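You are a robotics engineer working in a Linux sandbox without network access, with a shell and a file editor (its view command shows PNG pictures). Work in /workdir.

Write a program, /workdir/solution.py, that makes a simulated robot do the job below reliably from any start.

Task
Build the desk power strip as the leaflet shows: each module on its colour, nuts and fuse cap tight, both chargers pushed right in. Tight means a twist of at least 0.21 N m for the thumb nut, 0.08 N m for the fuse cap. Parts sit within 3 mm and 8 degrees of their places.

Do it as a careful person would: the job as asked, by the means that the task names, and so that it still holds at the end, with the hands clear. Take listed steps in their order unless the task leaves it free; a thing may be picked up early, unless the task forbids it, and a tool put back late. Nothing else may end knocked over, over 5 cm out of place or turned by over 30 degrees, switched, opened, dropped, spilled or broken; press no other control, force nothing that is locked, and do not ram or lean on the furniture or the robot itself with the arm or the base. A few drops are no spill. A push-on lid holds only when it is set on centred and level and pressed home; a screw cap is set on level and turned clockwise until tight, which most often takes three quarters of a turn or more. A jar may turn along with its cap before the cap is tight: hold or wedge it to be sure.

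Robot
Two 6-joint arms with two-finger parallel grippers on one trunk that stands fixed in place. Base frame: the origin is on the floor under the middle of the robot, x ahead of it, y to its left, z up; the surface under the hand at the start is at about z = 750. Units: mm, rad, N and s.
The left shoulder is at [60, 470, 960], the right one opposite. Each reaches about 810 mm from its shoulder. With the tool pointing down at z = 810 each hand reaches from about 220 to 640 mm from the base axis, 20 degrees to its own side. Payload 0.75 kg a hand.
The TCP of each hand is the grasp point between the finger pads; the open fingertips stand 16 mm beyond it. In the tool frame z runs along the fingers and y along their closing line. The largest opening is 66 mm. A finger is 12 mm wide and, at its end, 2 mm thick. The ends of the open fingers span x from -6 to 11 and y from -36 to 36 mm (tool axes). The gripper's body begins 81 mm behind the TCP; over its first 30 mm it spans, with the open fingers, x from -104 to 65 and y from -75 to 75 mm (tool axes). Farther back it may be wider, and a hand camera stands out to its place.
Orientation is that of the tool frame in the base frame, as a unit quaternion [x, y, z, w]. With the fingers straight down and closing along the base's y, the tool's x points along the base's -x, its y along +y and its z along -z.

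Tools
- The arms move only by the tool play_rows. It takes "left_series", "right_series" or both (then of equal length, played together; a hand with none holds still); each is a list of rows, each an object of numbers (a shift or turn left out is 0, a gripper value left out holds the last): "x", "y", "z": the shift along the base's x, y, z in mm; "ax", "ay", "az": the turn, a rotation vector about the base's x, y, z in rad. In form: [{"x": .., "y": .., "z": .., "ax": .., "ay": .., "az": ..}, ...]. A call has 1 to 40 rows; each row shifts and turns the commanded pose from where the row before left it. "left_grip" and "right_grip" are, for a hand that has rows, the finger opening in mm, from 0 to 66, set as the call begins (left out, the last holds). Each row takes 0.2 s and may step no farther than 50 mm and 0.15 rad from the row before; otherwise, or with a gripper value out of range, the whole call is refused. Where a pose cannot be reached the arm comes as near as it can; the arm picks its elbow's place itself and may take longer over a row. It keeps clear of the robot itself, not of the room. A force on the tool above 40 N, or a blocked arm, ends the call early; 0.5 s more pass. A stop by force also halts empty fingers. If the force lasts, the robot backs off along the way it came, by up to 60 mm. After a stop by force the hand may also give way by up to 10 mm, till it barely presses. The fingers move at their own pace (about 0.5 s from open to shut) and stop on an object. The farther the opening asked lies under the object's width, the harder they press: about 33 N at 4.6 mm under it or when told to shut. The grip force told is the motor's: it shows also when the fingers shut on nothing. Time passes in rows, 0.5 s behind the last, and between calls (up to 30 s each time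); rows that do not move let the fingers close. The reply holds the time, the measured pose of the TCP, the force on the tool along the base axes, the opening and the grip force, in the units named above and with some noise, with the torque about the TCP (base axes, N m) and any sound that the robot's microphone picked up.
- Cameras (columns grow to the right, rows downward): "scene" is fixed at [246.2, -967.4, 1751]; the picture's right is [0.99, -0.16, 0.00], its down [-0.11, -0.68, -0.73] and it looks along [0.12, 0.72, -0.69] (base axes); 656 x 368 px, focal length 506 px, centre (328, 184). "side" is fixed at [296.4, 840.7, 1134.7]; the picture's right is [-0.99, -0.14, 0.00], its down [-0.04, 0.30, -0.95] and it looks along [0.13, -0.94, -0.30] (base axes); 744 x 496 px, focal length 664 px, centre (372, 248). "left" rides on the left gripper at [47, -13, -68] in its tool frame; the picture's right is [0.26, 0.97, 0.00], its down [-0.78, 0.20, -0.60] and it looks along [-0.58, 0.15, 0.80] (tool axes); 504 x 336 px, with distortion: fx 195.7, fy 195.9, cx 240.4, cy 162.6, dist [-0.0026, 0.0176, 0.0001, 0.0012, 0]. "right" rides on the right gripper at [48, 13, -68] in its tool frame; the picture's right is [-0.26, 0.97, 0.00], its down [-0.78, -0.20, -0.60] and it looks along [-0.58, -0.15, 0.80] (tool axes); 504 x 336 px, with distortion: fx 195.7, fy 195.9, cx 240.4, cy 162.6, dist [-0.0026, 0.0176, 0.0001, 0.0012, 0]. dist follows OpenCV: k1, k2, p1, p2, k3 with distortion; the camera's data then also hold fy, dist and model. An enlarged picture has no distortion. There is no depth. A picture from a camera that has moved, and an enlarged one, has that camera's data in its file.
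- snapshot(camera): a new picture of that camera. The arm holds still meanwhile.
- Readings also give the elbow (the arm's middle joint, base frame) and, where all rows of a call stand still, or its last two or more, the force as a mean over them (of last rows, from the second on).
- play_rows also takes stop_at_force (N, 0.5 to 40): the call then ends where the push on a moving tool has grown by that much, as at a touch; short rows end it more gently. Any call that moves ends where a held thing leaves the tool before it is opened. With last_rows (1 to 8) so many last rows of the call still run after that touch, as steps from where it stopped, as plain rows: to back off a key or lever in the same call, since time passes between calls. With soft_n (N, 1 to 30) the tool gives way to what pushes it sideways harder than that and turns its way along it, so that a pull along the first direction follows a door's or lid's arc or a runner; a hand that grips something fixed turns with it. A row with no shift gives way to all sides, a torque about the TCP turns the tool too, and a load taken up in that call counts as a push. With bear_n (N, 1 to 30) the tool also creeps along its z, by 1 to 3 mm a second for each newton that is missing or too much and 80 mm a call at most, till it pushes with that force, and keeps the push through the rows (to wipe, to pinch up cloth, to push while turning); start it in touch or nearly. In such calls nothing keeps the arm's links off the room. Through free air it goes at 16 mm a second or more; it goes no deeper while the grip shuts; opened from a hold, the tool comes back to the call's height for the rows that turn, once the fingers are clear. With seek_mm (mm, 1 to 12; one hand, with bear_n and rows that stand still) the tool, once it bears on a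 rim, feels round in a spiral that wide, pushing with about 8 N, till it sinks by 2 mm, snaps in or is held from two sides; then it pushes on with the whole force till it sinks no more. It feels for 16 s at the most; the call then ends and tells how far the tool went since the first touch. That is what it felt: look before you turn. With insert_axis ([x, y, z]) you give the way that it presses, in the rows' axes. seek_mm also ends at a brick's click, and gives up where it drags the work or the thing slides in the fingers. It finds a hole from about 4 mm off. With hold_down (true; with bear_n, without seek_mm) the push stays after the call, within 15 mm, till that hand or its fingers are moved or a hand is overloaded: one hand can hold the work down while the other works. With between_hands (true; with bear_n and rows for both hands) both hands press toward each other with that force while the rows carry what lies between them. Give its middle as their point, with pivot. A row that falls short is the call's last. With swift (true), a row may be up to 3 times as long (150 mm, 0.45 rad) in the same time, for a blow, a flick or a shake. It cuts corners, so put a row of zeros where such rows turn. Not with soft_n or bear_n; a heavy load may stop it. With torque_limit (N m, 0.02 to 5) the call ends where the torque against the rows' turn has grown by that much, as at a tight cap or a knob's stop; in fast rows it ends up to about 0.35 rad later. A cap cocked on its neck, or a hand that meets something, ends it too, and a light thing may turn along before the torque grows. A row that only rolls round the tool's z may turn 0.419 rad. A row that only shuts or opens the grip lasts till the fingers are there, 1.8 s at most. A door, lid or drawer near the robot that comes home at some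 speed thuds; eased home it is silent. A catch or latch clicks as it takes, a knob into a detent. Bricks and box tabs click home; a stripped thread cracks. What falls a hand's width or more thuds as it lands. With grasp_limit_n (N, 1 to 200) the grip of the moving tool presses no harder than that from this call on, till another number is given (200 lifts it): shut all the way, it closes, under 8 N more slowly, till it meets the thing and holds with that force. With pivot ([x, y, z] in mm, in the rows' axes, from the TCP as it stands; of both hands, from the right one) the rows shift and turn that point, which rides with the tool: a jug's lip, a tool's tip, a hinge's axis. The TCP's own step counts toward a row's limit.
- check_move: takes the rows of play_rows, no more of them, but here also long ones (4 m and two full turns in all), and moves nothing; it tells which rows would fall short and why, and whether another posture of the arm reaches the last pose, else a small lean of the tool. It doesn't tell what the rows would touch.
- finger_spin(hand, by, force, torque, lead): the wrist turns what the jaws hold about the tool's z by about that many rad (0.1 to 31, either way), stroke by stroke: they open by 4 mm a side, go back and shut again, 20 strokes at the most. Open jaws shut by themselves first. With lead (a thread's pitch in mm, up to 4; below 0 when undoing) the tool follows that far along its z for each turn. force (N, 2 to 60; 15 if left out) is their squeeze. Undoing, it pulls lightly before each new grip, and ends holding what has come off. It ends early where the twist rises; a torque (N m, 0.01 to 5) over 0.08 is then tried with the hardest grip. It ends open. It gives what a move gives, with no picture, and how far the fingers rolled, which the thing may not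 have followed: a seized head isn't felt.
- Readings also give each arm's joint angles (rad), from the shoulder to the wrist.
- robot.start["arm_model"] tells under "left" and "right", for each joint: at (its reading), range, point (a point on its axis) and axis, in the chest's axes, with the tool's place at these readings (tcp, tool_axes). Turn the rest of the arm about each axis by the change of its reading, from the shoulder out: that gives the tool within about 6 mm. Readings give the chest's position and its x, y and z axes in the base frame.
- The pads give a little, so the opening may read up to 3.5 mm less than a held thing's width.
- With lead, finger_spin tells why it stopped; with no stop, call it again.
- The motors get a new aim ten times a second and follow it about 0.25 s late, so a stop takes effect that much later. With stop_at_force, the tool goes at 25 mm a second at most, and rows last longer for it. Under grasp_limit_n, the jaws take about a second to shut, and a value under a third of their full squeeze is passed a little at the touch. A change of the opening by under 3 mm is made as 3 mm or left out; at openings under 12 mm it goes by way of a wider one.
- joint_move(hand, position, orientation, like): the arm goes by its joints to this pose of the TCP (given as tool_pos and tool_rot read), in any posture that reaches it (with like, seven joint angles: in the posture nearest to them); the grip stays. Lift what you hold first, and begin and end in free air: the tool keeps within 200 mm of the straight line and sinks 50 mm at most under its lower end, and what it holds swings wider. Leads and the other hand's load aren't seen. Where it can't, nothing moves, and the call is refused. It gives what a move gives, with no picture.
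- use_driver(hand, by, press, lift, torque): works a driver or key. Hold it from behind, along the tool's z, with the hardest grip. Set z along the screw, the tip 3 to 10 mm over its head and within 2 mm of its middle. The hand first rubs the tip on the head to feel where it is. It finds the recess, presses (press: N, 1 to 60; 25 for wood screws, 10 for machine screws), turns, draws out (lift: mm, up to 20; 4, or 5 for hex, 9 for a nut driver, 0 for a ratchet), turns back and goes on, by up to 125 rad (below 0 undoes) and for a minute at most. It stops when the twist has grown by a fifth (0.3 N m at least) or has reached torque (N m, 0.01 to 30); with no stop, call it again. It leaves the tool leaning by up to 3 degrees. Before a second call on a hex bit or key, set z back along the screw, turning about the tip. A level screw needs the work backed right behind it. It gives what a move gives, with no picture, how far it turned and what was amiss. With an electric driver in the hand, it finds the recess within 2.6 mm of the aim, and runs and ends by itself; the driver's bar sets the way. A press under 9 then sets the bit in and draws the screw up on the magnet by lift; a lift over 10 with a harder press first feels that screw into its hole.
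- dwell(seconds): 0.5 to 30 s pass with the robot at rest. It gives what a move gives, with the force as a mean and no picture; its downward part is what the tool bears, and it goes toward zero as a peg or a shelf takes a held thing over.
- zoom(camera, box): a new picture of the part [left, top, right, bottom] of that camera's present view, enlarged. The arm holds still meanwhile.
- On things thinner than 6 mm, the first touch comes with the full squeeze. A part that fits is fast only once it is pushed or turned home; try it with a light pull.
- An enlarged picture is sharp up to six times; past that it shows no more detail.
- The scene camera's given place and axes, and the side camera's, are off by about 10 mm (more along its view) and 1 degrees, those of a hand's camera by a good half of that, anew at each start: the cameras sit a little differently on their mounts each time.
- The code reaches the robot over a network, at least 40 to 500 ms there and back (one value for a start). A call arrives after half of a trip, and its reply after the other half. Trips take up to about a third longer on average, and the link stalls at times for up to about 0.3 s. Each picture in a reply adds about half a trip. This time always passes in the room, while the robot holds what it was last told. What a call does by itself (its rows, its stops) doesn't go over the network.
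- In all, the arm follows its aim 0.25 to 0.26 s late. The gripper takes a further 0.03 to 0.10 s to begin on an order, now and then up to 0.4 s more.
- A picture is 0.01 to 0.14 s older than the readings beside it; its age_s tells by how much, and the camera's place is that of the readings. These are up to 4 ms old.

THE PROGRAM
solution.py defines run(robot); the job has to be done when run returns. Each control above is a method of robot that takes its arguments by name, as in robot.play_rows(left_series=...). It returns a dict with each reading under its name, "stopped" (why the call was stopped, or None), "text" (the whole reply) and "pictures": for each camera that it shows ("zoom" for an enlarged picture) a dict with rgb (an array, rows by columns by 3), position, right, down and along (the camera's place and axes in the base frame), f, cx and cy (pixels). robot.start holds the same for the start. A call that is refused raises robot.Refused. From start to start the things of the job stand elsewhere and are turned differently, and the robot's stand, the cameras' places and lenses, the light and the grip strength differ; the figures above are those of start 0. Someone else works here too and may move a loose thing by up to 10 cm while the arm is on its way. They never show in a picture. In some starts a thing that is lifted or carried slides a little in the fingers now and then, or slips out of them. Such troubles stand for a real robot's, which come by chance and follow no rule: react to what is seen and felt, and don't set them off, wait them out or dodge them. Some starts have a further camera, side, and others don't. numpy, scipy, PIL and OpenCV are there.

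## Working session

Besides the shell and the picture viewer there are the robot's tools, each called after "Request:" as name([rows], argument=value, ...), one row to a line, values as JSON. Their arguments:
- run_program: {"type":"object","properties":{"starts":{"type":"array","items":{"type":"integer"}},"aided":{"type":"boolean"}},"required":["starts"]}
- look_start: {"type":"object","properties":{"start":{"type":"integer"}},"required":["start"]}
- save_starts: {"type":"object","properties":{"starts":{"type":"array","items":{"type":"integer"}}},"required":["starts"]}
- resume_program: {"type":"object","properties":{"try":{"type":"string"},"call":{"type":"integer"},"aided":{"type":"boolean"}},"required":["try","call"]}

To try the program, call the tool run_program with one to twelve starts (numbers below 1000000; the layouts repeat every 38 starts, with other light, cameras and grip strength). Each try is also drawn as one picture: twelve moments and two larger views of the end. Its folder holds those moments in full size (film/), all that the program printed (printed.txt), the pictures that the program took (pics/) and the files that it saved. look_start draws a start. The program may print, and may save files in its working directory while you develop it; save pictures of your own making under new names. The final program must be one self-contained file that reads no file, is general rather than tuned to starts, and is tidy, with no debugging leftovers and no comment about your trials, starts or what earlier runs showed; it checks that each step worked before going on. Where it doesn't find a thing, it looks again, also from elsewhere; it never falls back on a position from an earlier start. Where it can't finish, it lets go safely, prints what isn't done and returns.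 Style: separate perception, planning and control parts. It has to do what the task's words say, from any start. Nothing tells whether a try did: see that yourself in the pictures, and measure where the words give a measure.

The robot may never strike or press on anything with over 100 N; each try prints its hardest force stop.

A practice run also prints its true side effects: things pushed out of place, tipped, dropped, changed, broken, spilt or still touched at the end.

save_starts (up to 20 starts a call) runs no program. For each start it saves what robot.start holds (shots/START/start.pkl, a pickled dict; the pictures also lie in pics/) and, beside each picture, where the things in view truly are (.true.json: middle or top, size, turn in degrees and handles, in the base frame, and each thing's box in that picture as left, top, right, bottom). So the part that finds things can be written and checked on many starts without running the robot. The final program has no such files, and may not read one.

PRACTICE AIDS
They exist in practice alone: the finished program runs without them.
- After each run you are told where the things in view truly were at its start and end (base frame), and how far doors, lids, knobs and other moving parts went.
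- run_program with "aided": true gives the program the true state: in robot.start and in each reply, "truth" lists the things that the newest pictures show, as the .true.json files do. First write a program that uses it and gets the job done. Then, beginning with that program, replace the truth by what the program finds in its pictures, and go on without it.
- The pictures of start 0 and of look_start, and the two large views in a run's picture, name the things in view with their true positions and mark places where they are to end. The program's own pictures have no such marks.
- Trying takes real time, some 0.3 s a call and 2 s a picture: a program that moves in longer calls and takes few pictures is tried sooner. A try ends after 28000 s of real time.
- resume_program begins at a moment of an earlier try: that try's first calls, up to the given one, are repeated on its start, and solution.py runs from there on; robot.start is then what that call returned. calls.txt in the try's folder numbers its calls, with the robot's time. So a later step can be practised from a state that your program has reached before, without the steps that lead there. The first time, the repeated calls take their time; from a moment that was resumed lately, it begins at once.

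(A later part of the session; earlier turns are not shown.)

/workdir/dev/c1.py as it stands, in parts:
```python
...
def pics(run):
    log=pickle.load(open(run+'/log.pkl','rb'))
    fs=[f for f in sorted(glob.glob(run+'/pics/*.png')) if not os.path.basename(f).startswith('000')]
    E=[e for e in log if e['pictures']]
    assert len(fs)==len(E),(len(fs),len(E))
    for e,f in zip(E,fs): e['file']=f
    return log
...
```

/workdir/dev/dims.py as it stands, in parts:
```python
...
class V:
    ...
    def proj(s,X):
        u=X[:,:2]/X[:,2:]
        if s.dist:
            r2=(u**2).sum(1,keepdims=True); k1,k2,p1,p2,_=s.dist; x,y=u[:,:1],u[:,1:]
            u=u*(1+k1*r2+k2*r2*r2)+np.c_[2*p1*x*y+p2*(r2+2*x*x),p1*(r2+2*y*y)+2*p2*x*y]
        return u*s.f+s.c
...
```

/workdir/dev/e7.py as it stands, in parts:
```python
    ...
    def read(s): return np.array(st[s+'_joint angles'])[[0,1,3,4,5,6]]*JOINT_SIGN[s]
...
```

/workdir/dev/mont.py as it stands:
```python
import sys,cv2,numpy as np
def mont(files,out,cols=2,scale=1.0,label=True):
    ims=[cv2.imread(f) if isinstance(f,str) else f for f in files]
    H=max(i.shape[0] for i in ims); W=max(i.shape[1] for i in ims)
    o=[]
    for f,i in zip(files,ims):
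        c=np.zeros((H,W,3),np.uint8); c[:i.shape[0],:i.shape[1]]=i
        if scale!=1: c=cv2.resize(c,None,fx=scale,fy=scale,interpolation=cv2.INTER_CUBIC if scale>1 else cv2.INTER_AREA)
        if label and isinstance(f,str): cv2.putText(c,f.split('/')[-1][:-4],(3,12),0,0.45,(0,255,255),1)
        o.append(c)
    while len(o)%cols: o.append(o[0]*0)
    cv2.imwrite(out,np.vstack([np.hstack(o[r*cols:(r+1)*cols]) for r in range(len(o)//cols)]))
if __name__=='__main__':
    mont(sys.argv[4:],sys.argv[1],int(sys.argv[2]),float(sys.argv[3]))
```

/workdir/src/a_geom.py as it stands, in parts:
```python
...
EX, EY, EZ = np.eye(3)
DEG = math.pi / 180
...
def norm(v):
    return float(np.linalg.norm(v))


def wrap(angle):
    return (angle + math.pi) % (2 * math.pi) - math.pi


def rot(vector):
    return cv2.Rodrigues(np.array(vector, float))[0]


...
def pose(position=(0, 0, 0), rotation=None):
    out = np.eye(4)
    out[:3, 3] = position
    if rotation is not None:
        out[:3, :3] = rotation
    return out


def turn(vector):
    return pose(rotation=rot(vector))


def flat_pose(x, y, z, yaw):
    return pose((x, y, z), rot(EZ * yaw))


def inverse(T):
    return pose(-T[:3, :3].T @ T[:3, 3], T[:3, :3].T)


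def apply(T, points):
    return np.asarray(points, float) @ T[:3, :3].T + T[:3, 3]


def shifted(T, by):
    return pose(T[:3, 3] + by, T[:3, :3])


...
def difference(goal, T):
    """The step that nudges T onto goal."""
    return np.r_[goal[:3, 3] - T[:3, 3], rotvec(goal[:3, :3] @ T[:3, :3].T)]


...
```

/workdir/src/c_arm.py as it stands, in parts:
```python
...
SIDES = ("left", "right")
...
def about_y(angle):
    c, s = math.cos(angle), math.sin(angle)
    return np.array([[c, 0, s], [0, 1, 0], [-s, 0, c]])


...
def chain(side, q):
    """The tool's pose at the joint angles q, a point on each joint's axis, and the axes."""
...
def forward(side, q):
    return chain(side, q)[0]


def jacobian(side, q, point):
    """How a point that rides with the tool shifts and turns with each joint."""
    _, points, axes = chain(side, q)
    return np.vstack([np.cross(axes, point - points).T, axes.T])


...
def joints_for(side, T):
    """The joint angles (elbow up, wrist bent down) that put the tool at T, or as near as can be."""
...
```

View /workdir/dev/m.png

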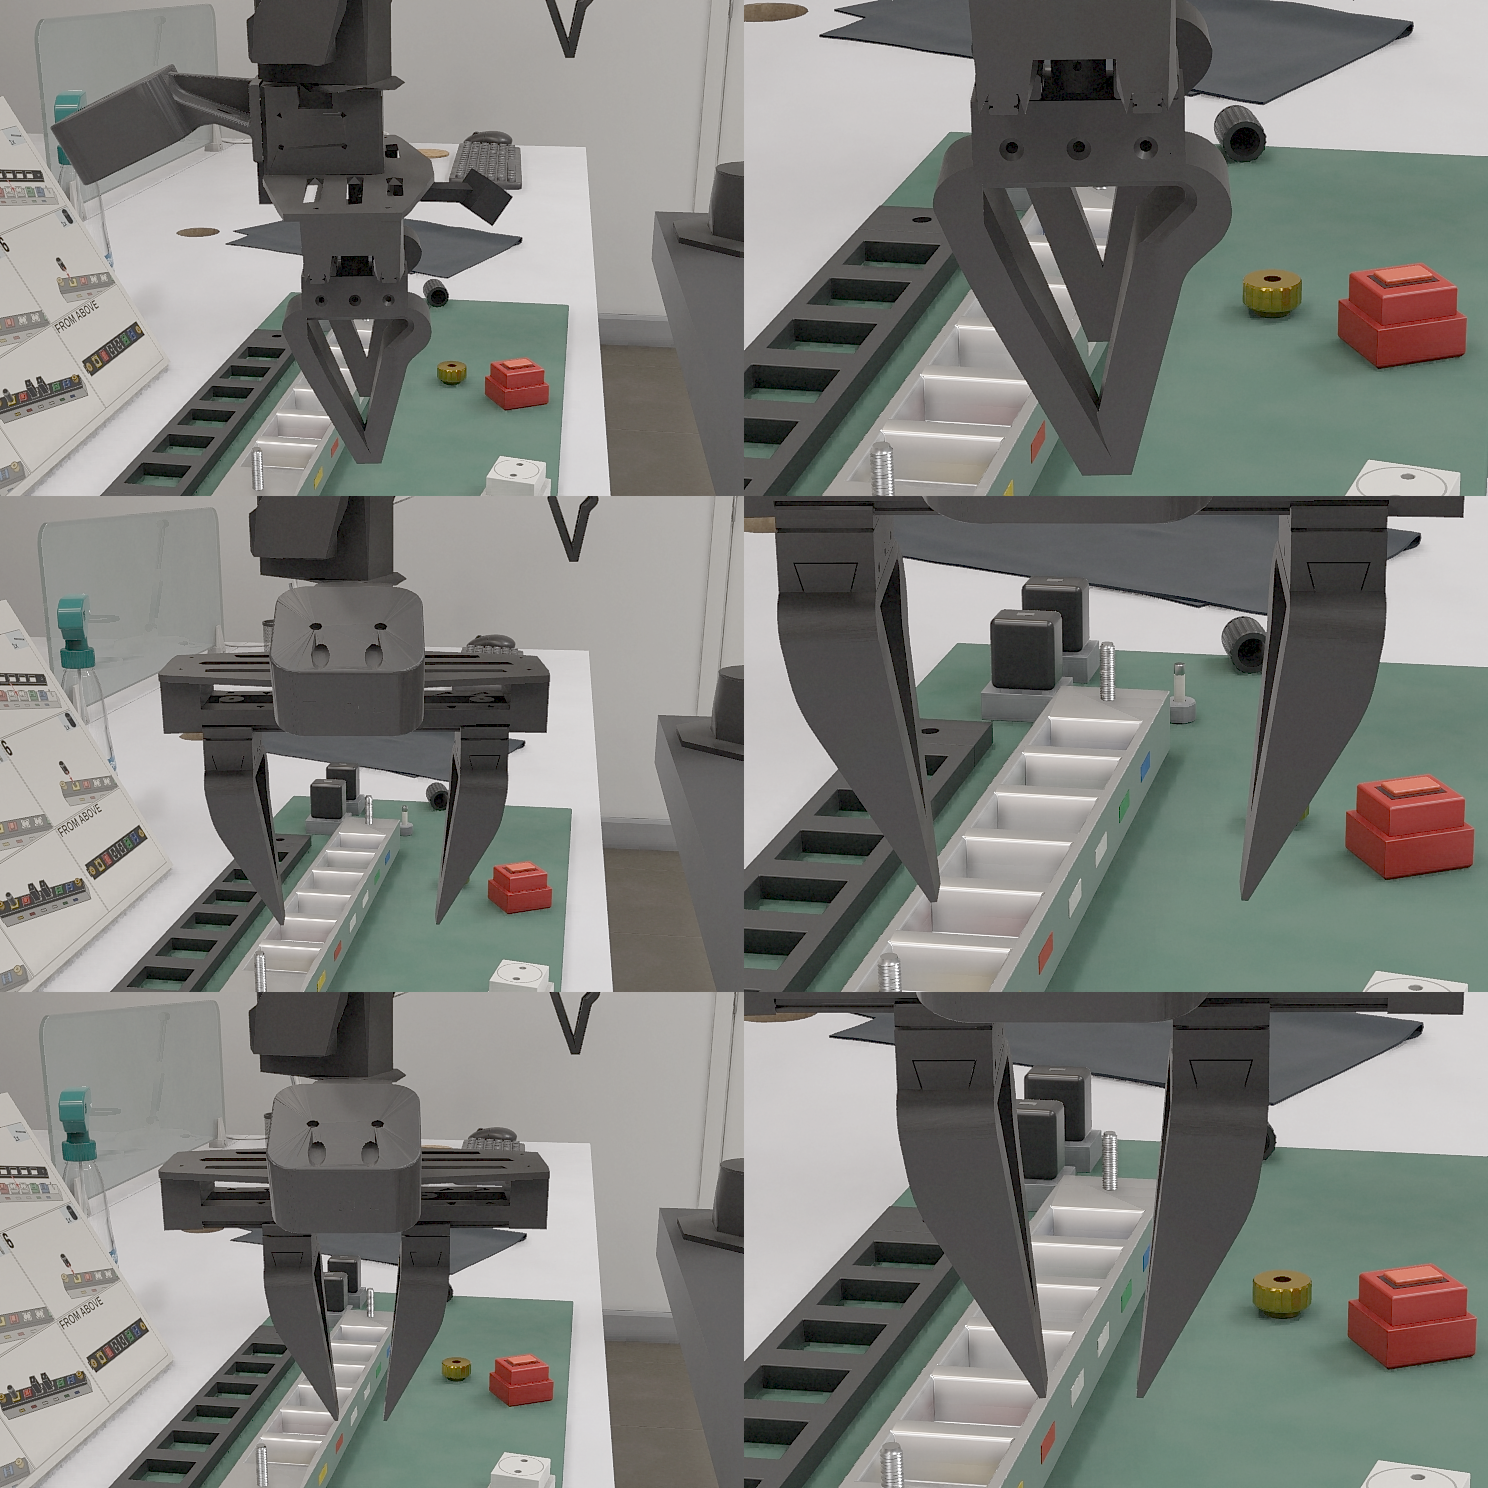

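```bash
cd /workdir
cat > dev/e9.py <<'E'
import pickle
def run(robot):
    st=dict(robot.start); log=[]; rng=np.random.default_rng(1)
    def tool(s): return pose(st[s+'_tool_pos'],Rotation.from_quat(st[s+'_tool_rot']).as_matrix())
    cmd={s:tool(s) for s in SIDES}
    def play(paths,**kw):
        k={}
        for s in SIDES:
            rows=[]
            for T in paths[s]:
                rows.append(dict(zip(('x','y','z','ax','ay','az'),map(float,difference(T,cmd[s]))))); cmd[s]=T
            k[s+'_series']=rows
        st.update(robot.play_rows(**k,**kw))
    D=np.diag([-1.,1,-1]); W=np.array([8,36,24,8,10,8])*1e-3
    spots=[{'left':pose((470,150,900),D),'right':pose((480,-90,900),about_y(-0.45)@D)},
           {'left':pose((350,250,850),rot(EZ*0.8)@D),'right':pose((400,-300,850),D)},
           {'left':pose((540,80,880),rot(EZ*-0.6)@about_y(-0.7)@D),'right':pose((500,-170,850),rot(EZ*1.5)@D)}]
    for k,spot in enumerate(spots):
      for mode in (0,1,2):
        goal={s:shifted(spot[s],rng.normal(size=3)*4) for s in SIDES}
        up={s:joints_for(s,shifted(goal[s],EZ*40)) for s in SIDES}; q={s:joints_for(s,cmd[s]) for s in SIDES}
        n=12 if mode==0 else 3
        play({s:[forward(s,q[s]+(up[s]-q[s])*(i+1)/n) for i in range(n)]+[shifted(goal[s],EZ*20),goal[s]] for s in SIDES})
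        rec={s:[] for s in SIDES}
        for it in range(6):
            paths={}
            for s in SIDES:
                rec[s].append(difference(goal[s],tool(s)))
                qg=joints_for(s,goal[s]); dq=qg-joints_for(s,tool(s)); qa=joints_for(s,cmd[s])+dq*(1 if it<2 else 0.7)
                sg=np.where(joints_for(s,shifted(goal[s],-EZ*5))-qg>=0,1,-1)
                if mode==0: back=qa-sg*(W+0.004); paths[s]=[forward(s,back),forward(s,back),forward(s,qa)]
                if mode==1: back=qa-sg*(W+0.004); paths[s]=[forward(s,back),forward(s,back),forward(s,qa-sg*W/3),forward(s,qa)]
                if mode==2: T=forward(s,qa); paths[s]=[shifted(T,EZ*30),shifted(T,EZ*30),shifted(T,EZ*12),T]
            play(paths)
        for it in range(4):
            for s in SIDES: rec[s].append(difference(goal[s],tool(s)))
            if it<3: play({s:[shifted(cmd[s],-EZ*1.5),shifted(cmd[s],-EZ*3)] for s in SIDES})
        log.append((k,mode,rec))
    pickle.dump(log,open('log.pkl','wb'))
E
cat src/a_geom.py src/c_arm.py dev/e9.py > solution.py; python3 - <<'E'
import pickle,glob,numpy as np
S=set();M=[]
exec(open('/workdir/src/a_geom.py').read())
for i in range(38):
    s=pickle.load(open(f'/workdir/shots/{i}/start.pkl','rb'))
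    if i==0: print(s.keys()); print(s['arm_model']['left'] if not isinstance(s['arm_model'],str) else s['arm_model'][:900])
    p=s['pictures']['left']; T=pose(s['left_tool_pos'],Rotation.from_quat(s['left_tool_rot']).as_matrix())
    M.append(np.r_[s['chest position'],apply(inverse(T),p['position']),p['f'],p['cx'],p['cy'],p['dist'][:2],s['pictures']['scene']['position'],s['pictures']['scene']['f'],'side' in s['pictures'],p['rgb'].shape[1]])
np.set_printoptions(suppress=True,linewidth=200); M=np.array(M); print(M.min(0).round(2)); print(M.max(0).round(2)); print(M.mean(0).round(2))
E
```

```text
dict_keys(['stopped', 'text', 'time_s', 'left_tool_pos', 'left_tool_rot', 'left_ft_force', 'left_wrist_torque', 'left_opening', 'left_grip_force', 'left_joint angles', 'left_elbow', 'right_tool_pos', 'right_tool_rot', 'right_ft_force', 'right_wrist_torque', 'right_opening', 'right_grip_force', 'right_joint angles', 'right_elbow', 'chest position', 'chest axes', 'pictures', 'arm_model'])
{'at': [0.70232, 0.1035, 0.0, 1.54392, -0.0014, 1.51111, 0.69935], 'range': [[-3.05433, 3.05433], [-1.81514, 1.22173], [0.0, 0.0], [0.03491, 3.10669], [-3.05433, 3.05433], [-1.8326, 2.19911], [-3.05433, 3.05433]], 'point': [[60.0, 470.0, -48.0], [60.0, 470.0, 0.0], [60.0, 470.0, 0.0], [128.9, 411.7, 292.2], [281.1, 282.9, 276.9], [357.2, 218.5, 269.3], [356.0, 219.7, 164.5]], 'axis': [[0.0, 0.0, -1.0], [0.646, 0.7633, 0.0], [0.0, 0.0, 0.0], [0.646, 0.7633, 0.0], [-0.7611, 0.6441, 0.0765], [0.6461, 0.7633, 0.0014], [0.0121, -0.012, 0.9999]], 'slides': [False, False, False, False, False, False, False], 'tcp': [354.9, 220.9, 69.6], 'tool_axes': [[-0.9999, 0.0023, 0.0113], [0.0024, 0.9999, 0.012], [-0.0113, 0.012, -0.9999]]}
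[   -0.2     -0.2    959.7     46.57   -13.51   -68.4    195.7    240.4    162.6     -0.       0.02  -701.4  -1102.6   1371.4    345.8      1.     504.  ]
[   0.3     0.2   960.1    48.36  -11.8   -67.63  195.7   240.4   162.6    -0.      0.02 1129.1  1138.3  2240.2   505.5     1.    504.  ]
[   0.01    0.01  959.98   47.49  -12.58  -68.06  195.7   240.4   162.6    -0.      0.02  183.2  -303.93 1680.44  460.92    1.    504.  ]
```

Request:
run_program(starts=[8,12])

```text
start 8: the program ran to its end; ended at 117 s after 90 calls; force stops 0; side effects: none; picture: runs/014_start8/film.png
truly, at the start (base frame, mm): strip housing middle [492.0, 21.0, 788.0], turned -90.0 degrees; fuse module middle [442.0, 305.0, 780.0], turned 154.0 degrees; switch module middle [379.0, 8.0, 774.0], turned 3.0 degrees; socket module middle [605.0, 377.0, 773.0], turned 23.0 degrees; socket module middle [370.0, 141.0, 773.0], turned 148.0 degrees; charging module middle [594.0, 277.0, 773.0], turned -132.0 degrees; network module middle [404.0, 398.0, 773.0], turned 12.0 degrees; cover frame middle [587.0, 18.0, 762.0], turned -90.0 degrees; fuse middle [468.0, -252.0, 772.0], turned -90.0 degrees; thumb nut middle [315.0, 207.0, 764.0], turned 57.0 degrees; phone charger middle [553.0, -252.0, 785.0], turned -90.0 degrees; thumb nut middle [316.0, -107.0, 764.0], turned -154.0 degrees; phone charger middle [553.0, -327.0, 785.0], turned -90.0 degrees; fuse cap middle [440.0, -352.0, 769.0], turned 117.0 degrees; green parts board middle [457.0, 18.0, 761.0], turned -90.0 degrees
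truly, at the end (base frame, mm): strip housing middle [492.0, 21.0, 788.0], turned -90.0 degrees; fuse module middle [442.0, 305.0, 780.0], turned 154.0 degrees; switch module middle [379.0, 8.0, 774.0], turned 3.0 degrees; socket module middle [605.0, 377.0, 773.0], turned 23.0 degrees; socket module middle [370.0, 141.0, 773.0], turned 148.0 degrees; charging module middle [594.0, 277.0, 773.0], turned -132.0 degrees; network module middle [404.0, 398.0, 773.0], turned 12.0 degrees; cover frame middle [587.0, 18.0, 762.0], turned -90.0 degrees; fuse middle [468.0, -252.0, 772.0], turned -90.0 degrees; thumb nut middle [315.0, 207.0, 764.0], turned 57.0 degrees; phone charger middle [553.0, -252.0, 785.0], turned -90.0 degrees; thumb nut middle [316.0, -107.0, 764.0], turned -154.0 degrees; phone charger middle [553.0, -327.0, 785.0], turned -90.0 degrees; fuse cap middle [440.0, -352.0, 769.0], turned 117.0 degrees; green parts board middle [457.0, 18.0, 761.0], turned -90.0 degrees; leaflet middle [787.0, 125.0, 883.0], turned -96.0 degrees

start 12: the program ran to its end; ended at 139 s after 90 calls; force stops 0; side effects: none; picture: runs/014_start12/film.png
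truly, at the start (base frame, mm): strip housing middle [444.0, 45.0, 788.0], turned -91.0 degrees; fuse module middle [436.0, 319.0, 780.0], turned -45.0 degrees; switch module middle [256.0, -2.0, 774.0], turned -40.0 degrees; socket module middle [493.0, 408.0, 773.0], turned 141.0 degrees; socket module middle [248.0, 130.0, 773.0], turned 123.0 degrees; charging module middle [526.0, 305.0, 773.0], turned 43.0 degrees; network module middle [419.0, 448.0, 772.0], turned -20.0 degrees; cover frame middle [538.0, 39.0, 762.0], turned -91.0 degrees; fuse middle [412.0, -228.0, 772.0], turned -91.0 degrees; thumb nut middle [263.0, 203.0, 764.0], turned 120.0 degrees; phone charger middle [497.0, -230.0, 785.0], turned -91.0 degrees; thumb nut middle [384.0, -24.0, 764.0], turned -91.0 degrees; phone charger middle [495.0, -305.0, 785.0], turned -91.0 degrees; fuse cap middle [409.0, -320.0, 769.0], turned 129.0 degrees; green parts board middle [408.0, 42.0, 761.0], turned -91.0 degrees
truly, at the end (base frame, mm): strip housing middle [444.0, 45.0, 788.0], turned -91.0 degrees; fuse module middle [436.0, 319.0, 780.0], turned -45.0 degrees; switch module middle [256.0, -2.0, 774.0], turned -40.0 degrees; socket module middle [493.0, 408.0, 773.0], turned 141.0 degrees; socket module middle [248.0, 130.0, 773.0], turned 123.0 degrees; charging module middle [526.0, 305.0, 773.0], turned 43.0 degrees; network module middle [419.0, 448.0, 772.0], turned -20.0 degrees; cover frame middle [538.0, 39.0, 762.0], turned -91.0 degrees; fuse middle [412.0, -228.0, 772.0], turned -91.0 degrees; thumb nut middle [263.0, 203.0, 764.0], turned 120.0 degrees; phone charger middle [497.0, -230.0, 785.0], turned -91.0 degrees; thumb nut middle [384.0, -24.0, 764.0], turned -91.0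 degrees; phone charger middle [495.0, -305.0, 785.0], turned -91.0 degrees; fuse cap middle [409.0, -320.0, 769.0], turned 129.0 degrees; green parts board middle [408.0, 42.0, 761.0], turned -91.0 degrees; leaflet middle [744.0, 99.0, 883.0], turned -88.0 degrees
```

```bash
cd /workdir/dev; cat > an9.py <<'E'
import pickle,glob,sys,numpy as np
np.set_printoptions(suppress=True,linewidth=200)
R={}
for f in glob.glob(f'../runs/{sys.argv[1]}_*/log.pkl'):
    for k,m,rec in pickle.load(open(f,'rb')):
        for s in rec: R.setdefault(m,[]).append(rec[s])
for m in R:
    a=np.array(R[m]); l=np.linalg.norm(a[...,:2],axis=2)
    print(m,'lat rms',np.sqrt((l**2).mean(0)).round(2),'max',l.max(0).round(1)); print('  z',np.sqrt((a[...,2]**2).mean(0)).round(1),'rot',(np.sqrt((a[...,3:]**2).sum(2).mean(0))*1000).round(0))
E
python3 an9.py 014
```

```text
0 lat rms [2.27 1.98 0.99 0.88 1.16 1.17 0.94 1.23 1.14 1.13] max [4.  3.5 2.5 1.8 2.7 1.9 1.7 2.  1.8 1.8]
  z [5.2 0.8 0.7 0.9 0.8 0.8 0.8 3.7 6.7 9.8] rot [16.  7.  5.  5.  5.  5.  5.  6.  6.  6.]
1 lat rms [2.04 2.1  1.17 0.97 0.96 1.08 0.87 0.85 0.74 0.82] max [3.1 4.3 1.7 1.9 1.7 2.2 1.3 1.3 1.3 1.7]
  z [5.2 2.3 0.8 1.  0.9 0.4 0.7 3.5 6.4 9.1] rot [16.  9.  6.  5.  5.  4.  4.  6.  6.  5.]
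2 lat rms [1.94 1.01 0.95 0.77 1.09 0.93 1.21 1.15 1.09 1.18] max [2.8 2.1 1.6 1.2 2.  1.7 2.4 2.1 2.  2. ]
  z [5.1 1.2 0.6 1.2 1.2 1.1 0.8 3.  5.9 8.6] rot [14.  7.  5.  4.  5.  5.  5.  5.  5.  5.]
```

```bash
cd /workdir; python3 - <<'E'
s=open('dev/e9.py').read()
a=s.index("                if mode==0: back"); b=s.index("            play(paths)")
s=s[:a]+'''                T=forward(s,qa); wig=[T@turn(EZ*0.03),T@turn(EZ*-0.03),T]
                if mode==0: back=qa-sg*(W+0.004); paths[s]=[forward(s,back),forward(s,back),forward(s,qa-sg*W/3)]+wig
                if mode==1: paths[s]=wig
                if mode==2: paths[s]=[shifted(T,EZ*30),shifted(T,EZ*30),shifted(T,EZ*12)]+wig
'''+s[b:]
s=s.replace("[shifted(cmd[s],-EZ*1.5),shifted(cmd[s],-EZ*3)]","[shifted(cmd[s],-EZ*1.5)@turn(EZ*0.03),shifted(cmd[s],-EZ*3)@turn(-EZ*0.03),shifted(cmd[s],-EZ*3)]")
open('dev/e10.py','w').write(s)
E
cat src/a_geom.py src/c_arm.py dev/e10.py > solution.py
```

```text
(no output)
```

Request:
run_program(starts=[8])

```text
start 8: the program ran to its end; ended at 136 s after 90 calls; force stops 0; side effects: none; picture: runs/015_start8/film.png
truly, at the start (base frame, mm): strip housing middle [492.0, 21.0, 788.0], turned -90.0 degrees; fuse module middle [442.0, 305.0, 780.0], turned 154.0 degrees; switch module middle [379.0, 8.0, 774.0], turned 3.0 degrees; socket module middle [605.0, 377.0, 773.0], turned 23.0 degrees; socket module middle [370.0, 141.0, 773.0], turned 148.0 degrees; charging module middle [594.0, 277.0, 773.0], turned -132.0 degrees; network module middle [404.0, 398.0, 773.0], turned 12.0 degrees; cover frame middle [587.0, 18.0, 762.0], turned -90.0 degrees; fuse middle [468.0, -252.0, 772.0], turned -90.0 degrees; thumb nut middle [315.0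, 207.0, 764.0], turned 57.0 degrees; phone charger middle [553.0, -252.0, 785.0], turned -90.0 degrees; thumb nut middle [316.0, -107.0, 764.0], turned -154.0 degrees; phone charger middle [553.0, -327.0, 785.0], turned -90.0 degrees; fuse cap middle [440.0, -352.0, 769.0], turned 117.0 degrees; green parts board middle [457.0, 18.0, 761.0], turned -90.0 degrees
truly, at the end (base frame, mm): strip housing middle [492.0, 21.0, 788.0], turned -90.0 degrees; fuse module middle [442.0, 305.0, 780.0], turned 154.0 degrees; switch module middle [379.0, 8.0, 774.0], turned 3.0 degrees; socket module middle [605.0, 377.0, 773.0], turned 23.0 degrees; socket module middle [370.0, 141.0, 773.0], turned 148.0 degrees; charging module middle [594.0, 277.0, 773.0], turned -132.0 degrees; network module middle [404.0, 398.0, 773.0], turned 12.0 degrees; cover frame middle [587.0, 18.0, 762.0], turned -90.0 degrees; fuse middle [468.0, -252.0, 772.0], turned -90.0 degrees; thumb nut middle [315.0, 207.0, 764.0], turned 57.0 degrees; phone charger middle [553.0, -252.0, 785.0], turned -90.0 degrees; thumb nut middle [316.0, -107.0, 764.0], turned -154.0 degrees; phone charger middle [553.0, -327.0, 785.0], turned -90.0 degrees; fuse cap middle [440.0, -352.0, 769.0], turned 117.0 degrees; green parts board middle [457.0, 18.0, 761.0], turned -90.0 degrees; leaflet middle [787.0, 125.0, 883.0], turned -96.0 degrees
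```

```bash
cd /workdir/dev; python3 an9.py 015; python3 - <<'E'
import pickle,numpy as np
np.set_printoptions(suppress=True,linewidth=200)
for k,m,rec in pickle.load(open('../runs/015_start8/log.pkl','rb'))[:6]:
    print(k,m,' '.join('(%.1f %.1f %.1f)'%tuple(r[:3]) for r in rec['left']))
E
```

```text
0 lat rms [2.04 1.46 1.26 0.98 0.9  0.77 0.95 1.   1.04 0.76] max [3.1 2.3 2.4 1.3 1.2 1.3 1.6 1.4 1.5 1.2]
  z [5.1 2.5 1.3 0.7 1.1 0.7 1.1 3.6 6.1 9.2] rot [14.  7.  5.  4.  6.  4.  5.  5.  6.  5.]
1 lat rms [2.13 2.12 1.58 1.34 1.14 0.86 0.9  1.53 1.94 2.05] max [3.1 3.7 2.6 1.9 1.6 1.5 1.3 2.3 2.7 3.3]
  z [5.4 3.6 3.4 2.2 1.7 1.5 1.4 1.3 2.5 4.4] rot [15. 11.  8.  7.  6.  6.  5.  8.  9. 11.]
2 lat rms [1.37 1.48 1.14 1.06 1.41 1.11 1.14 1.04 0.76 0.95] max [2.2 2.7 1.9 1.7 1.9 2.1 2.  1.6 1.  1.3]
  z [4.9 2.5 1.1 0.8 1.4 0.8 0.4 3.1 5.7 8. ] rot [13. 10.  6.  4.  5.  5.  7.  7.  5.  7.]
0 0 (2.7 0.6 -3.9) (-1.4 -0.4 2.9) (0.2 -0.0 0.2) (-0.3 -0.2 0.1) (0.8 -0.7 -1.6) (-0.7 -0.0 0.4) (0.4 -0.0 1.2) (0.9 -0.5 5.4) (1.0 -0.6 7.0) (0.5 -0.4 11.2)
0 1 (-0.1 -3.1 4.7) (0.9 -0.3 5.4) (1.6 -0.5 5.4) (1.5 0.3 1.7) (0.8 0.4 -0.2) (0.3 0.3 -0.3) (-0.5 1.2 -0.7) (-0.6 1.0 0.6) (-1.4 1.5 0.6) (-0.2 0.5 4.4)
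0 2 (-0.4 -2.2 -2.1) (0.3 0.0 -0.1) (0.9 0.0 2.2) (0.4 0.6 0.8) (1.5 1.1 0.7) (0.7 0.0 1.4) (0.3 0.0 0.2) (0.2 -0.8 2.9) (-0.3 -0.1 5.7) (-1.0 0.1 7.7)
1 0 (2.2 -0.0 -5.5) (0.3 -0.3 1.9) (-1.0 -0.0 0.0) (-0.4 1.1 -0.9) (-0.3 -0.1 -0.7) (0.3 -0.0 1.3) (-0.6 -0.7 -0.6) (-0.0 -1.0 4.0) (-0.3 -0.4 6.1) (-0.9 -0.3 8.7)
1 1 (0.6 0.1 -5.3) (2.6 -1.7 3.2) (2.5 -0.9 3.2) (1.1 -1.0 2.4) (-0.2 -0.2 1.5) (-0.5 -0.2 1.3) (-0.7 -0.3 1.1) (-1.3 -0.8 0.8) (-2.1 1.1 1.0) (-3.0 1.3 2.1)
1 2 (0.2 1.3 -3.7) (1.1 -0.1 1.0) (0.5 -0.7 -0.5) (-0.7 -0.7 1.1) (-0.6 -1.6 -0.8) (-0.0 1.1 -0.4) (0.4 0.6 -0.0) (1.1 0.2 3.7) (0.4 0.6 6.2) (0.8 0.5 8.4)
```

```bash
cd /workdir
cd dev; python3 - <<'E'
from c1 import *
for st in(0,8):
  log=pics(f'/workdir/runs/008_start{st}')
  for side in('left','right'):
    F=[e['file'] for e in log if e['pictures'] and e.get('tag')==('fing',side)]
    z,s=V(F[0]),V(F[-1]); H,W=z.img.shape[:2]
    uu,vv=np.meshgrid(np.arange(W),np.arange(H)); X=np.c_[(np.c_[uu.ravel(),vv.ravel()]-z.c)/z.f,np.ones(H*W)]
    q=s.proj(X).astype(np.float32).reshape(H,W,2); q[...,1]=(q[...,1]-s.c[1])*195.9/195.7+s.c[1]
    a=cv2.remap(s.img.mean(2),q[...,0],q[...,1],cv2.INTER_LINEAR); b=cv2.GaussianBlur(z.img.mean(2),(0,0),1.5)
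    M=np.eye(2,3,dtype=np.float32); m=cv2.dilate((b<35).astype(np.uint8),np.ones((9,9))); m[:,100:330]=0
    cv2.findTransformECC(b,a,M,cv2.MOTION_TRANSLATION,(3,100,1e-6),m,1); print(st,side,z.f,z.c,M[:,2])
for i in range(38):
    th=json.load(open(f'/workdir/shots/{i}/pics/000_scene.true.json'))['things']; th+=[t for t in json.load(open(f'/workdir/shots/{i}/pics/000_side.true.json'))['things'] if all(t['centre']!=u['centre'] for u in th)]
    b=[t for t in th if 'board' in t['name']][0]; B=inverse(flat_pose(*b['centre'][:2],756,b['yaw']*DEG))
    f=lambda t:'(%d,%d,%d y%d t%d)'%(*apply(B,t['centre']),wrap((t['yaw']-b['yaw'])*DEG)/DEG,t['tilt'])
    print(i,b['centre'][:2],'ch',*[f(t) for t in th if 'phone' in t['name']],'cap',*[f(t) for t in th if 'cap' in t['name']],*[t['name'][:8]+f(t) for t in th if t['tilt']>2 and 'cap' not in t['name'] and 'phone' not in t['name']])
E
```

```text
0 left 386.9 [253.3 182.8] [-0.43724427 -0.6700897 ]
0 right 386.9 [253.3 182.8] [ 0.10083567 -0.42966238]
8 left 386.9 [253.3 182.8] [-0.38478804 -0.19635889]
8 right 386.9 [253.3 182.8] [-0.58717024 -0.5305731 ]
0 [459.0, -31.0] ch (269,95,29 y0 t0) (344,96,29 y0 t0) cap (378,-12,13 y20 t90)
1 [508.0, 90.0] ch (270,94,28 y0 t0) (393,95,12 y-6 t90) cap (357,-2,12 y93 t90)
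2 [414.0, -79.0] ch (285,46,12 y66 t90) (387,95,12 y2 t90) cap (424,6,7 y-4 t89)
3 [405.0, -60.0] ch (270,95,29 y0 t0) (398,57,13 y0 t90) cap (334,-42,13 y144 t90) network (-408,-51,16 y-82 t12) thumb nu(183,-177,6 y50 t49)
4 [403.0, -13.0] ch (270,95,29 y0 t0) (395,71,13 y0 t90) cap (338,-8,13 y90 t90) network (-406,22,16 y98 t13)
5 [357.0, -79.0] ch (271,94,29 y0 t0) (368,166,13 y76 t90) cap (394,55,12 y-129 t90) charging(-306,177,16 y171 t15)Traceback (most recent call last):
  File "<stdin>", line 16, in <module>
KeyError: 'tilt'
```

```bash
cd /workdir
cd dev; cat > tr.py <<'E'
from dims import *
def things(i):
    th=[]
    for f in sorted(glob.glob(f'/workdir/shots/{i%38}/pics/*.true.json')):
        for t in json.load(open(f))['things']:
            if 'tilt' in t and all(t['centre']!=u['centre'] for u in th): th.append(t)
    return th
E
python3 - <<'E'
from tr import *
for i in range(5,38):
    th=things(i)
    b=[t for t in th if 'board' in t['name']][0]; B=inverse(flat_pose(*b['centre'][:2],756,b['yaw']*DEG))
    f=lambda t:'(%d,%d,%d y%d t%d)'%(*apply(B,t['centre']),wrap((t['yaw']-b['yaw'])*DEG)/DEG,t['tilt'])
    print(i,'%d,%d'%tuple(b['centre'][:2]),'ch',*[f(t) for t in th if 'phone' in t['name']],'cap',*[f(t) for t in th if 'cap' in t['name']],*[t['name'][:8]+f(t) for t in th if t['tilt']>2 and 'cap' not in t['name'] and 'phone' not in t['name']])
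print(set(t['name'] for i in range(38) for f in glob.glob(f'/workdir/shots/{i}/pics/*.true.json') for t in json.load(open(f))['things']))
E
```

```text
5 357,-79 ch (271,94,29 y0 t0) (368,166,13 y76 t90) cap (394,55,12 y-129 t90) charging(-306,177,16 y171 t15)
6 450,80 ch (269,96,28 y0 t0) (344,95,28 y0 t0) cap (387,40,12 y-104 t90) socket m(-388,180,14 y57 t9)
7 456,28 ch (270,93,29 y0 t0) (345,93,29 y0 t0) cap (326,15,13 y160 t90) socket m(-338,186,15 y80 t10)
8 457,18 ch (270,96,29 y0 t0) (345,96,29 y0 t0) cap (370,-17,13 y-153 t90)
9 448,-100 ch (269,96,29 y0 t0) (377,130,13 y96 t90) cap (389,27,13 y-131 t90)
10 405,90 ch (270,95,29 y0 t0) (407,71,12 y0 t95) cap (399,-26,13 y-78 t90) network (-410,-37,15 y107 t11)
11 505,24 ch (270,92,29 y0 t0) (345,92,29 y0 t0) cap (337,-27,13 y127 t90) socket m(-412,82,15 y116 t9)
12 408,42 ch (270,93,29 y0 t0) (345,93,29 y0 t0) cap (361,7,13 y-140 t90) network (-406,3,16 y71 t12)
13 510,39 ch (270,96,29 y0 t0) (416,53,10 y0 t82) cap (357,-11,13 y-160 t90) network (-406,48,16 y24 t12)
14 509,47 ch (270,94,28 y0 t0) (389,101,12 y22 t90) cap (350,26,12 y27 t90)
15 452,16 ch (271,92,28 y0 t0) (390,74,13 y0 t96) cap (381,-24,12 y-75 t90) socket m(-357,179,15 y49 t11)
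16 544,102 ch (306,93,20 y179 t40) (346,91,28 y0 t0) cap (377,-4,12 y-79 t90)
17 393,-46 ch (268,93,29 y0 t3) (308,98,20 y-178 t42) cap (394,10,12 y48 t90)
18 447,-109 ch (270,97,29 y0 t0) (345,97,29 y0 t0) cap (331,-11,13 y-58 t90)
19 453,4 ch (269,94,29 y0 t0) (307,105,24 y0 t30) cap (450,-29,7 y-149 t90)
20 460,37 ch (244,46,13 y122 t90) (308,69,13 y99 t90) cap (473,-30,7 y-20 t90) switch m(89,-173,18 y-116 t13) network (-406,42,16 y-168 t14)
21 413,-8 ch (269,96,29 y0 t0) (345,145,15 y90 t94) cap (458,75,7 y-158 t90)
22 453,-9 ch (259,49,12 y121 t90) (384,53,12 y13 t90) cap (368,-5,12 y-51 t90)
23 504,44 ch (269,96,29 y0 t0) (419,71,7 y148 t90) cap (394,-31,13 y158 t90) network (-406,-45,16 y-131 t11)
24 455,40 ch (270,95,29 y0 t0) (392,83,13 y-11 t90) cap (379,-20,13 y0 t90) socket m(-413,86,15 y-44 t9)
25 494,-49 ch (269,95,28 y0 t0) (384,84,12 y18 t90) cap (362,-12,12 y-86 t90) charging(-266,178,15 y173 t12)
26 456,42 ch (269,96,28 y0 t0) (390,107,12 y-11 t90) cap (348,23,12 y171 t90) socket m(-352,180,14 y-94 t11) network (-407,106,15 y22 t12)
27 498,-107 ch (270,94,29 y0 t0) (404,53,12 y0 t99) cap (376,-33,13 y145 t90)
28 411,-119 ch (271,93,29 y0 t0) (386,93,13 y4 t90) cap (359,-27,13 y-132 t90)
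29 351,-21 ch (270,93,29 y0 t0) (345,93,29 y0 t0) cap (344,8,18 y0 t0) socket m(-372,180,16 y45 t10)
30 403,45 ch (270,93,28 y0 t0) (393,89,12 y9 t90) cap (432,14,7 y0 t89) socket m(-360,185,14 y-144 t9)
31 395,87 ch (306,93,27 y63 t10) (389,59,13 y9 t90) cap (354,-44,13 y96 t90)
32 492,-65 ch (317,130,13 y70 t90) (399,88,13 y-2 t90) cap (366,-6,13 y-18 t90)
33 451,-11 ch (271,92,29 y0 t0) (419,99,11 y-158 t99) cap (383,35,13 y149 t89)
34 454,-107 ch (269,94,29 y0 t0) (402,48,12 y0 t98) cap (356,-33,13 y11 t90)
35 505,40 ch (256,50,13 y112 t90) (345,95,29 y0 t0) cap (381,-27,13 y137 t90) socket m(-408,122,16 y119 t10)
36 505,50 ch (269,96,29 y0 t0) (382,73,13 y0 t90) cap (459,5,7 y-139 t90)
37 454,-11 ch (270,94,29 y0 t0) (404,35,12 y0 t99) cap (361,-26,13 y132 t90)
{'cloth', 'paper ball', 'leaflet', 'switch module', 'phone charger', 'network module', 'fuse module', 'thumb nut', 'green parts board', 'spray head', 'strip housing', 'charging module', 'fuse', 'cover frame', 'fuse cap', 'socket module'}
```

```bash
cd /workdir/dev; python3 - <<'E'
import pickle
exec(open('../src/a_geom.py').read()); exec(open('../src/c_arm.py').read())
from scipy.optimize import least_squares
np.set_printoptions(suppress=True,linewidth=200)
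for st in(0,8,12,18,29,7):
  log=pickle.load(open(f'/workdir/runs/008_start{st}/log.pkl','rb'))
  for s in SIDES:
    E=[e for e in log if 'cmd' in e and e['cmd'][0]==s]
    T=[pose(e[s+'_tool_pos'],Rotation.from_quat(e[s+'_tool_rot']).as_matrix()) for e in E]
    qc=np.array([joints_for(s,pose(*e['cmd'][1])) for e in E]); q=np.array([joints_for(s,t) for t in T])
    tau=np.array([jacobian(s,a,t[:3,3]).T@np.r_[np.array(e[s+'_ft_force'])/1000,e[s+'_wrist_torque']] for a,t,e in zip(q,T,E)])
    er=(qc-q)*1000; o=[]; mv=np.diff(q,axis=0,prepend=q[:1])
    for j in range(6):
        F=[]
        for a,t,ta in zip(q,T,tau):
            _,P,A=chain(s,a); g=lambda p:np.cross(p-P[j],-EZ)@A[j]/1000
            F.append([1,-ta[j]]+([g(P[2])] if j==1 else [])+([g(P[3])] if j in(1,2) else [])+([g(t[:3,3]-100*t[:3,2])] if j in(1,2,3,4) else []))
        F=np.array(F); c=least_squares(lambda c:F@c-er[:,j],np.zeros(F.shape[1]),loss='soft_l1').x; r=F@c-er[:,j]
        k=np.abs(mv[:,j])>0.04
        o.append(f"{c[1:].round(1)} r{1.48*np.median(np.abs(r)):.1f} f{np.median(-tau[k,j]*np.sign(mv[k,j])):.2f}")
    print(st,s[0],' | '.join(o))
E
```

```text
0 l [1.2] r3.8 f0.07 | [  -1.9  368.7 -604.   181.5] r12.1 f-0.42 | [   2.5  924.4 -309.8] r9.0 f3.86 | [ -15.6 -500. ] r5.4 f0.11 | [-0.5 89.1] r10.5 f-2.49 | [29.] r4.3 f0.01
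0 r [0.9] r3.3 f0.11 | [ -2.9  56.4 -52.1 -48. ] r10.5 f-0.39 | [   2.8  458.5 -142.7] r6.6 f3.85 | [  -0.  -359.4] r1.7 f0.01 | [-0.6 52.5] r9.1 f-2.27 | [-106.8] r5.1 f0.02
8 l [1.4] r5.1 f0.01 | [   0.7 -157.5  170.6    6.6] r8.9 f-0.26 | [ 2.4 97.9 64. ] r6.6 f3.74 | [-0.6 18.6] r7.3 f0.05 | [ -0.8 109. ] r7.0 f-2.26 | [60.3] r4.4 f-0.01
8 r [-0.3] r3.4 f0.05 | [   0.5 -572.6  499.    68.1] r12.3 f-0.66 | [   3.   294.1 -284.7] r8.8 f3.90 | [   6.3 -225.1] r4.5 f0.11 | [ -1.6 245. ] r9.7 f-2.57 | [-5.8] r5.5 f-0.00
12 l [-1.7] r3.9 f-0.01 | [   1.3 -460.4  370.    94.2] r8.1 f-0.03 | [  3.1 177.  265.4] r7.4 f3.27 | [ 3.3 78.1] r7.2 f0.09 | [  -1.  -484.9] r8.4 f-1.66 | [21.7] r5.3 f0.01
12 r [-2.] r3.4 f-0.06 | [   1.1 -539.7 -169.2  786.1] r8.7 f-0.23 | [  3.8 143.5 -87.9] r9.5 f3.65 | [   1.  -443.6] r7.0 f0.09 | [  -4.9 -100.9] r11.8 f-2.19 | [84.4] r9.6 f-0.01
18 l [-0.1] r52.7 f-0.02 | [   -2.3 -7394.9    90.7  6179.1] r18.7 f0.43 | [    19.7   5442.1 -10207.3] r186.7 f3.32 | [    1.1 13219.5] r104.6 f0.01 | [   -7.3 10364.9] r42.9 f-2.00 | [1192.1] r132.2 f-0.00
18 r [1.9] r4.1 f0.01 | [  -2.6 -437.   166.4  252.6] r10.2 f-0.60 | [   2.7  130.5 -586.3] r6.9 f3.64 | [ -5.9 -34. ] r5.3 f0.10 | [ -0.4 721. ] r9.2 f-1.91 | [19.8] r4.5 f0.01
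29 l [3.3] r5.2 f0.03 | [   0.8 -323.5  238.9  109.5] r7.6 f-0.06 | [  2.9 147.6 -49.9] r6.4 f3.40 | [-1.8 18.8] r11.3 f0.09 | [-1.8 46.3] r6.8 f-1.81 | [0.3] r6.4 f-0.00
29 r [12.] r31.3 f0.22 | [    2.1 -2380.7  2284.   -470.5] r16.8 f-0.40 | [    3.1   700.  -3715.7] r81.2 f3.08 | [   -5.  10899.9] r6.6 f-0.03 | [ -12.3 5304.8] r152.4 f-1.55 | [-9924.1] r932.3 f-0.00
7 l [-0.4] r2.8 f-0.02 | [  -2.3 -239.4   98.    97.8] r11.3 f-0.39 | [   2.3  149.6 -184.8] r6.2 f3.73 | [  -3.4 -218.2] r6.2 f0.05 | [ -0.3 -79.6] r7.2 f-1.70 | [-8.7] r5.7 f0.01
7 r [-0.6] r2.7 f-0.21 | [  -1.  -681.4  211.1  435.7] r9.6 f-0.67 | [   2.2 -144.  -563.8] r10.0 f3.73 | [  -3.2 -213.7] r4.0 f0.09 | [ -2.3 106.1] r13.9 f-1.91 | [54.2] r4.6 f0.00
```

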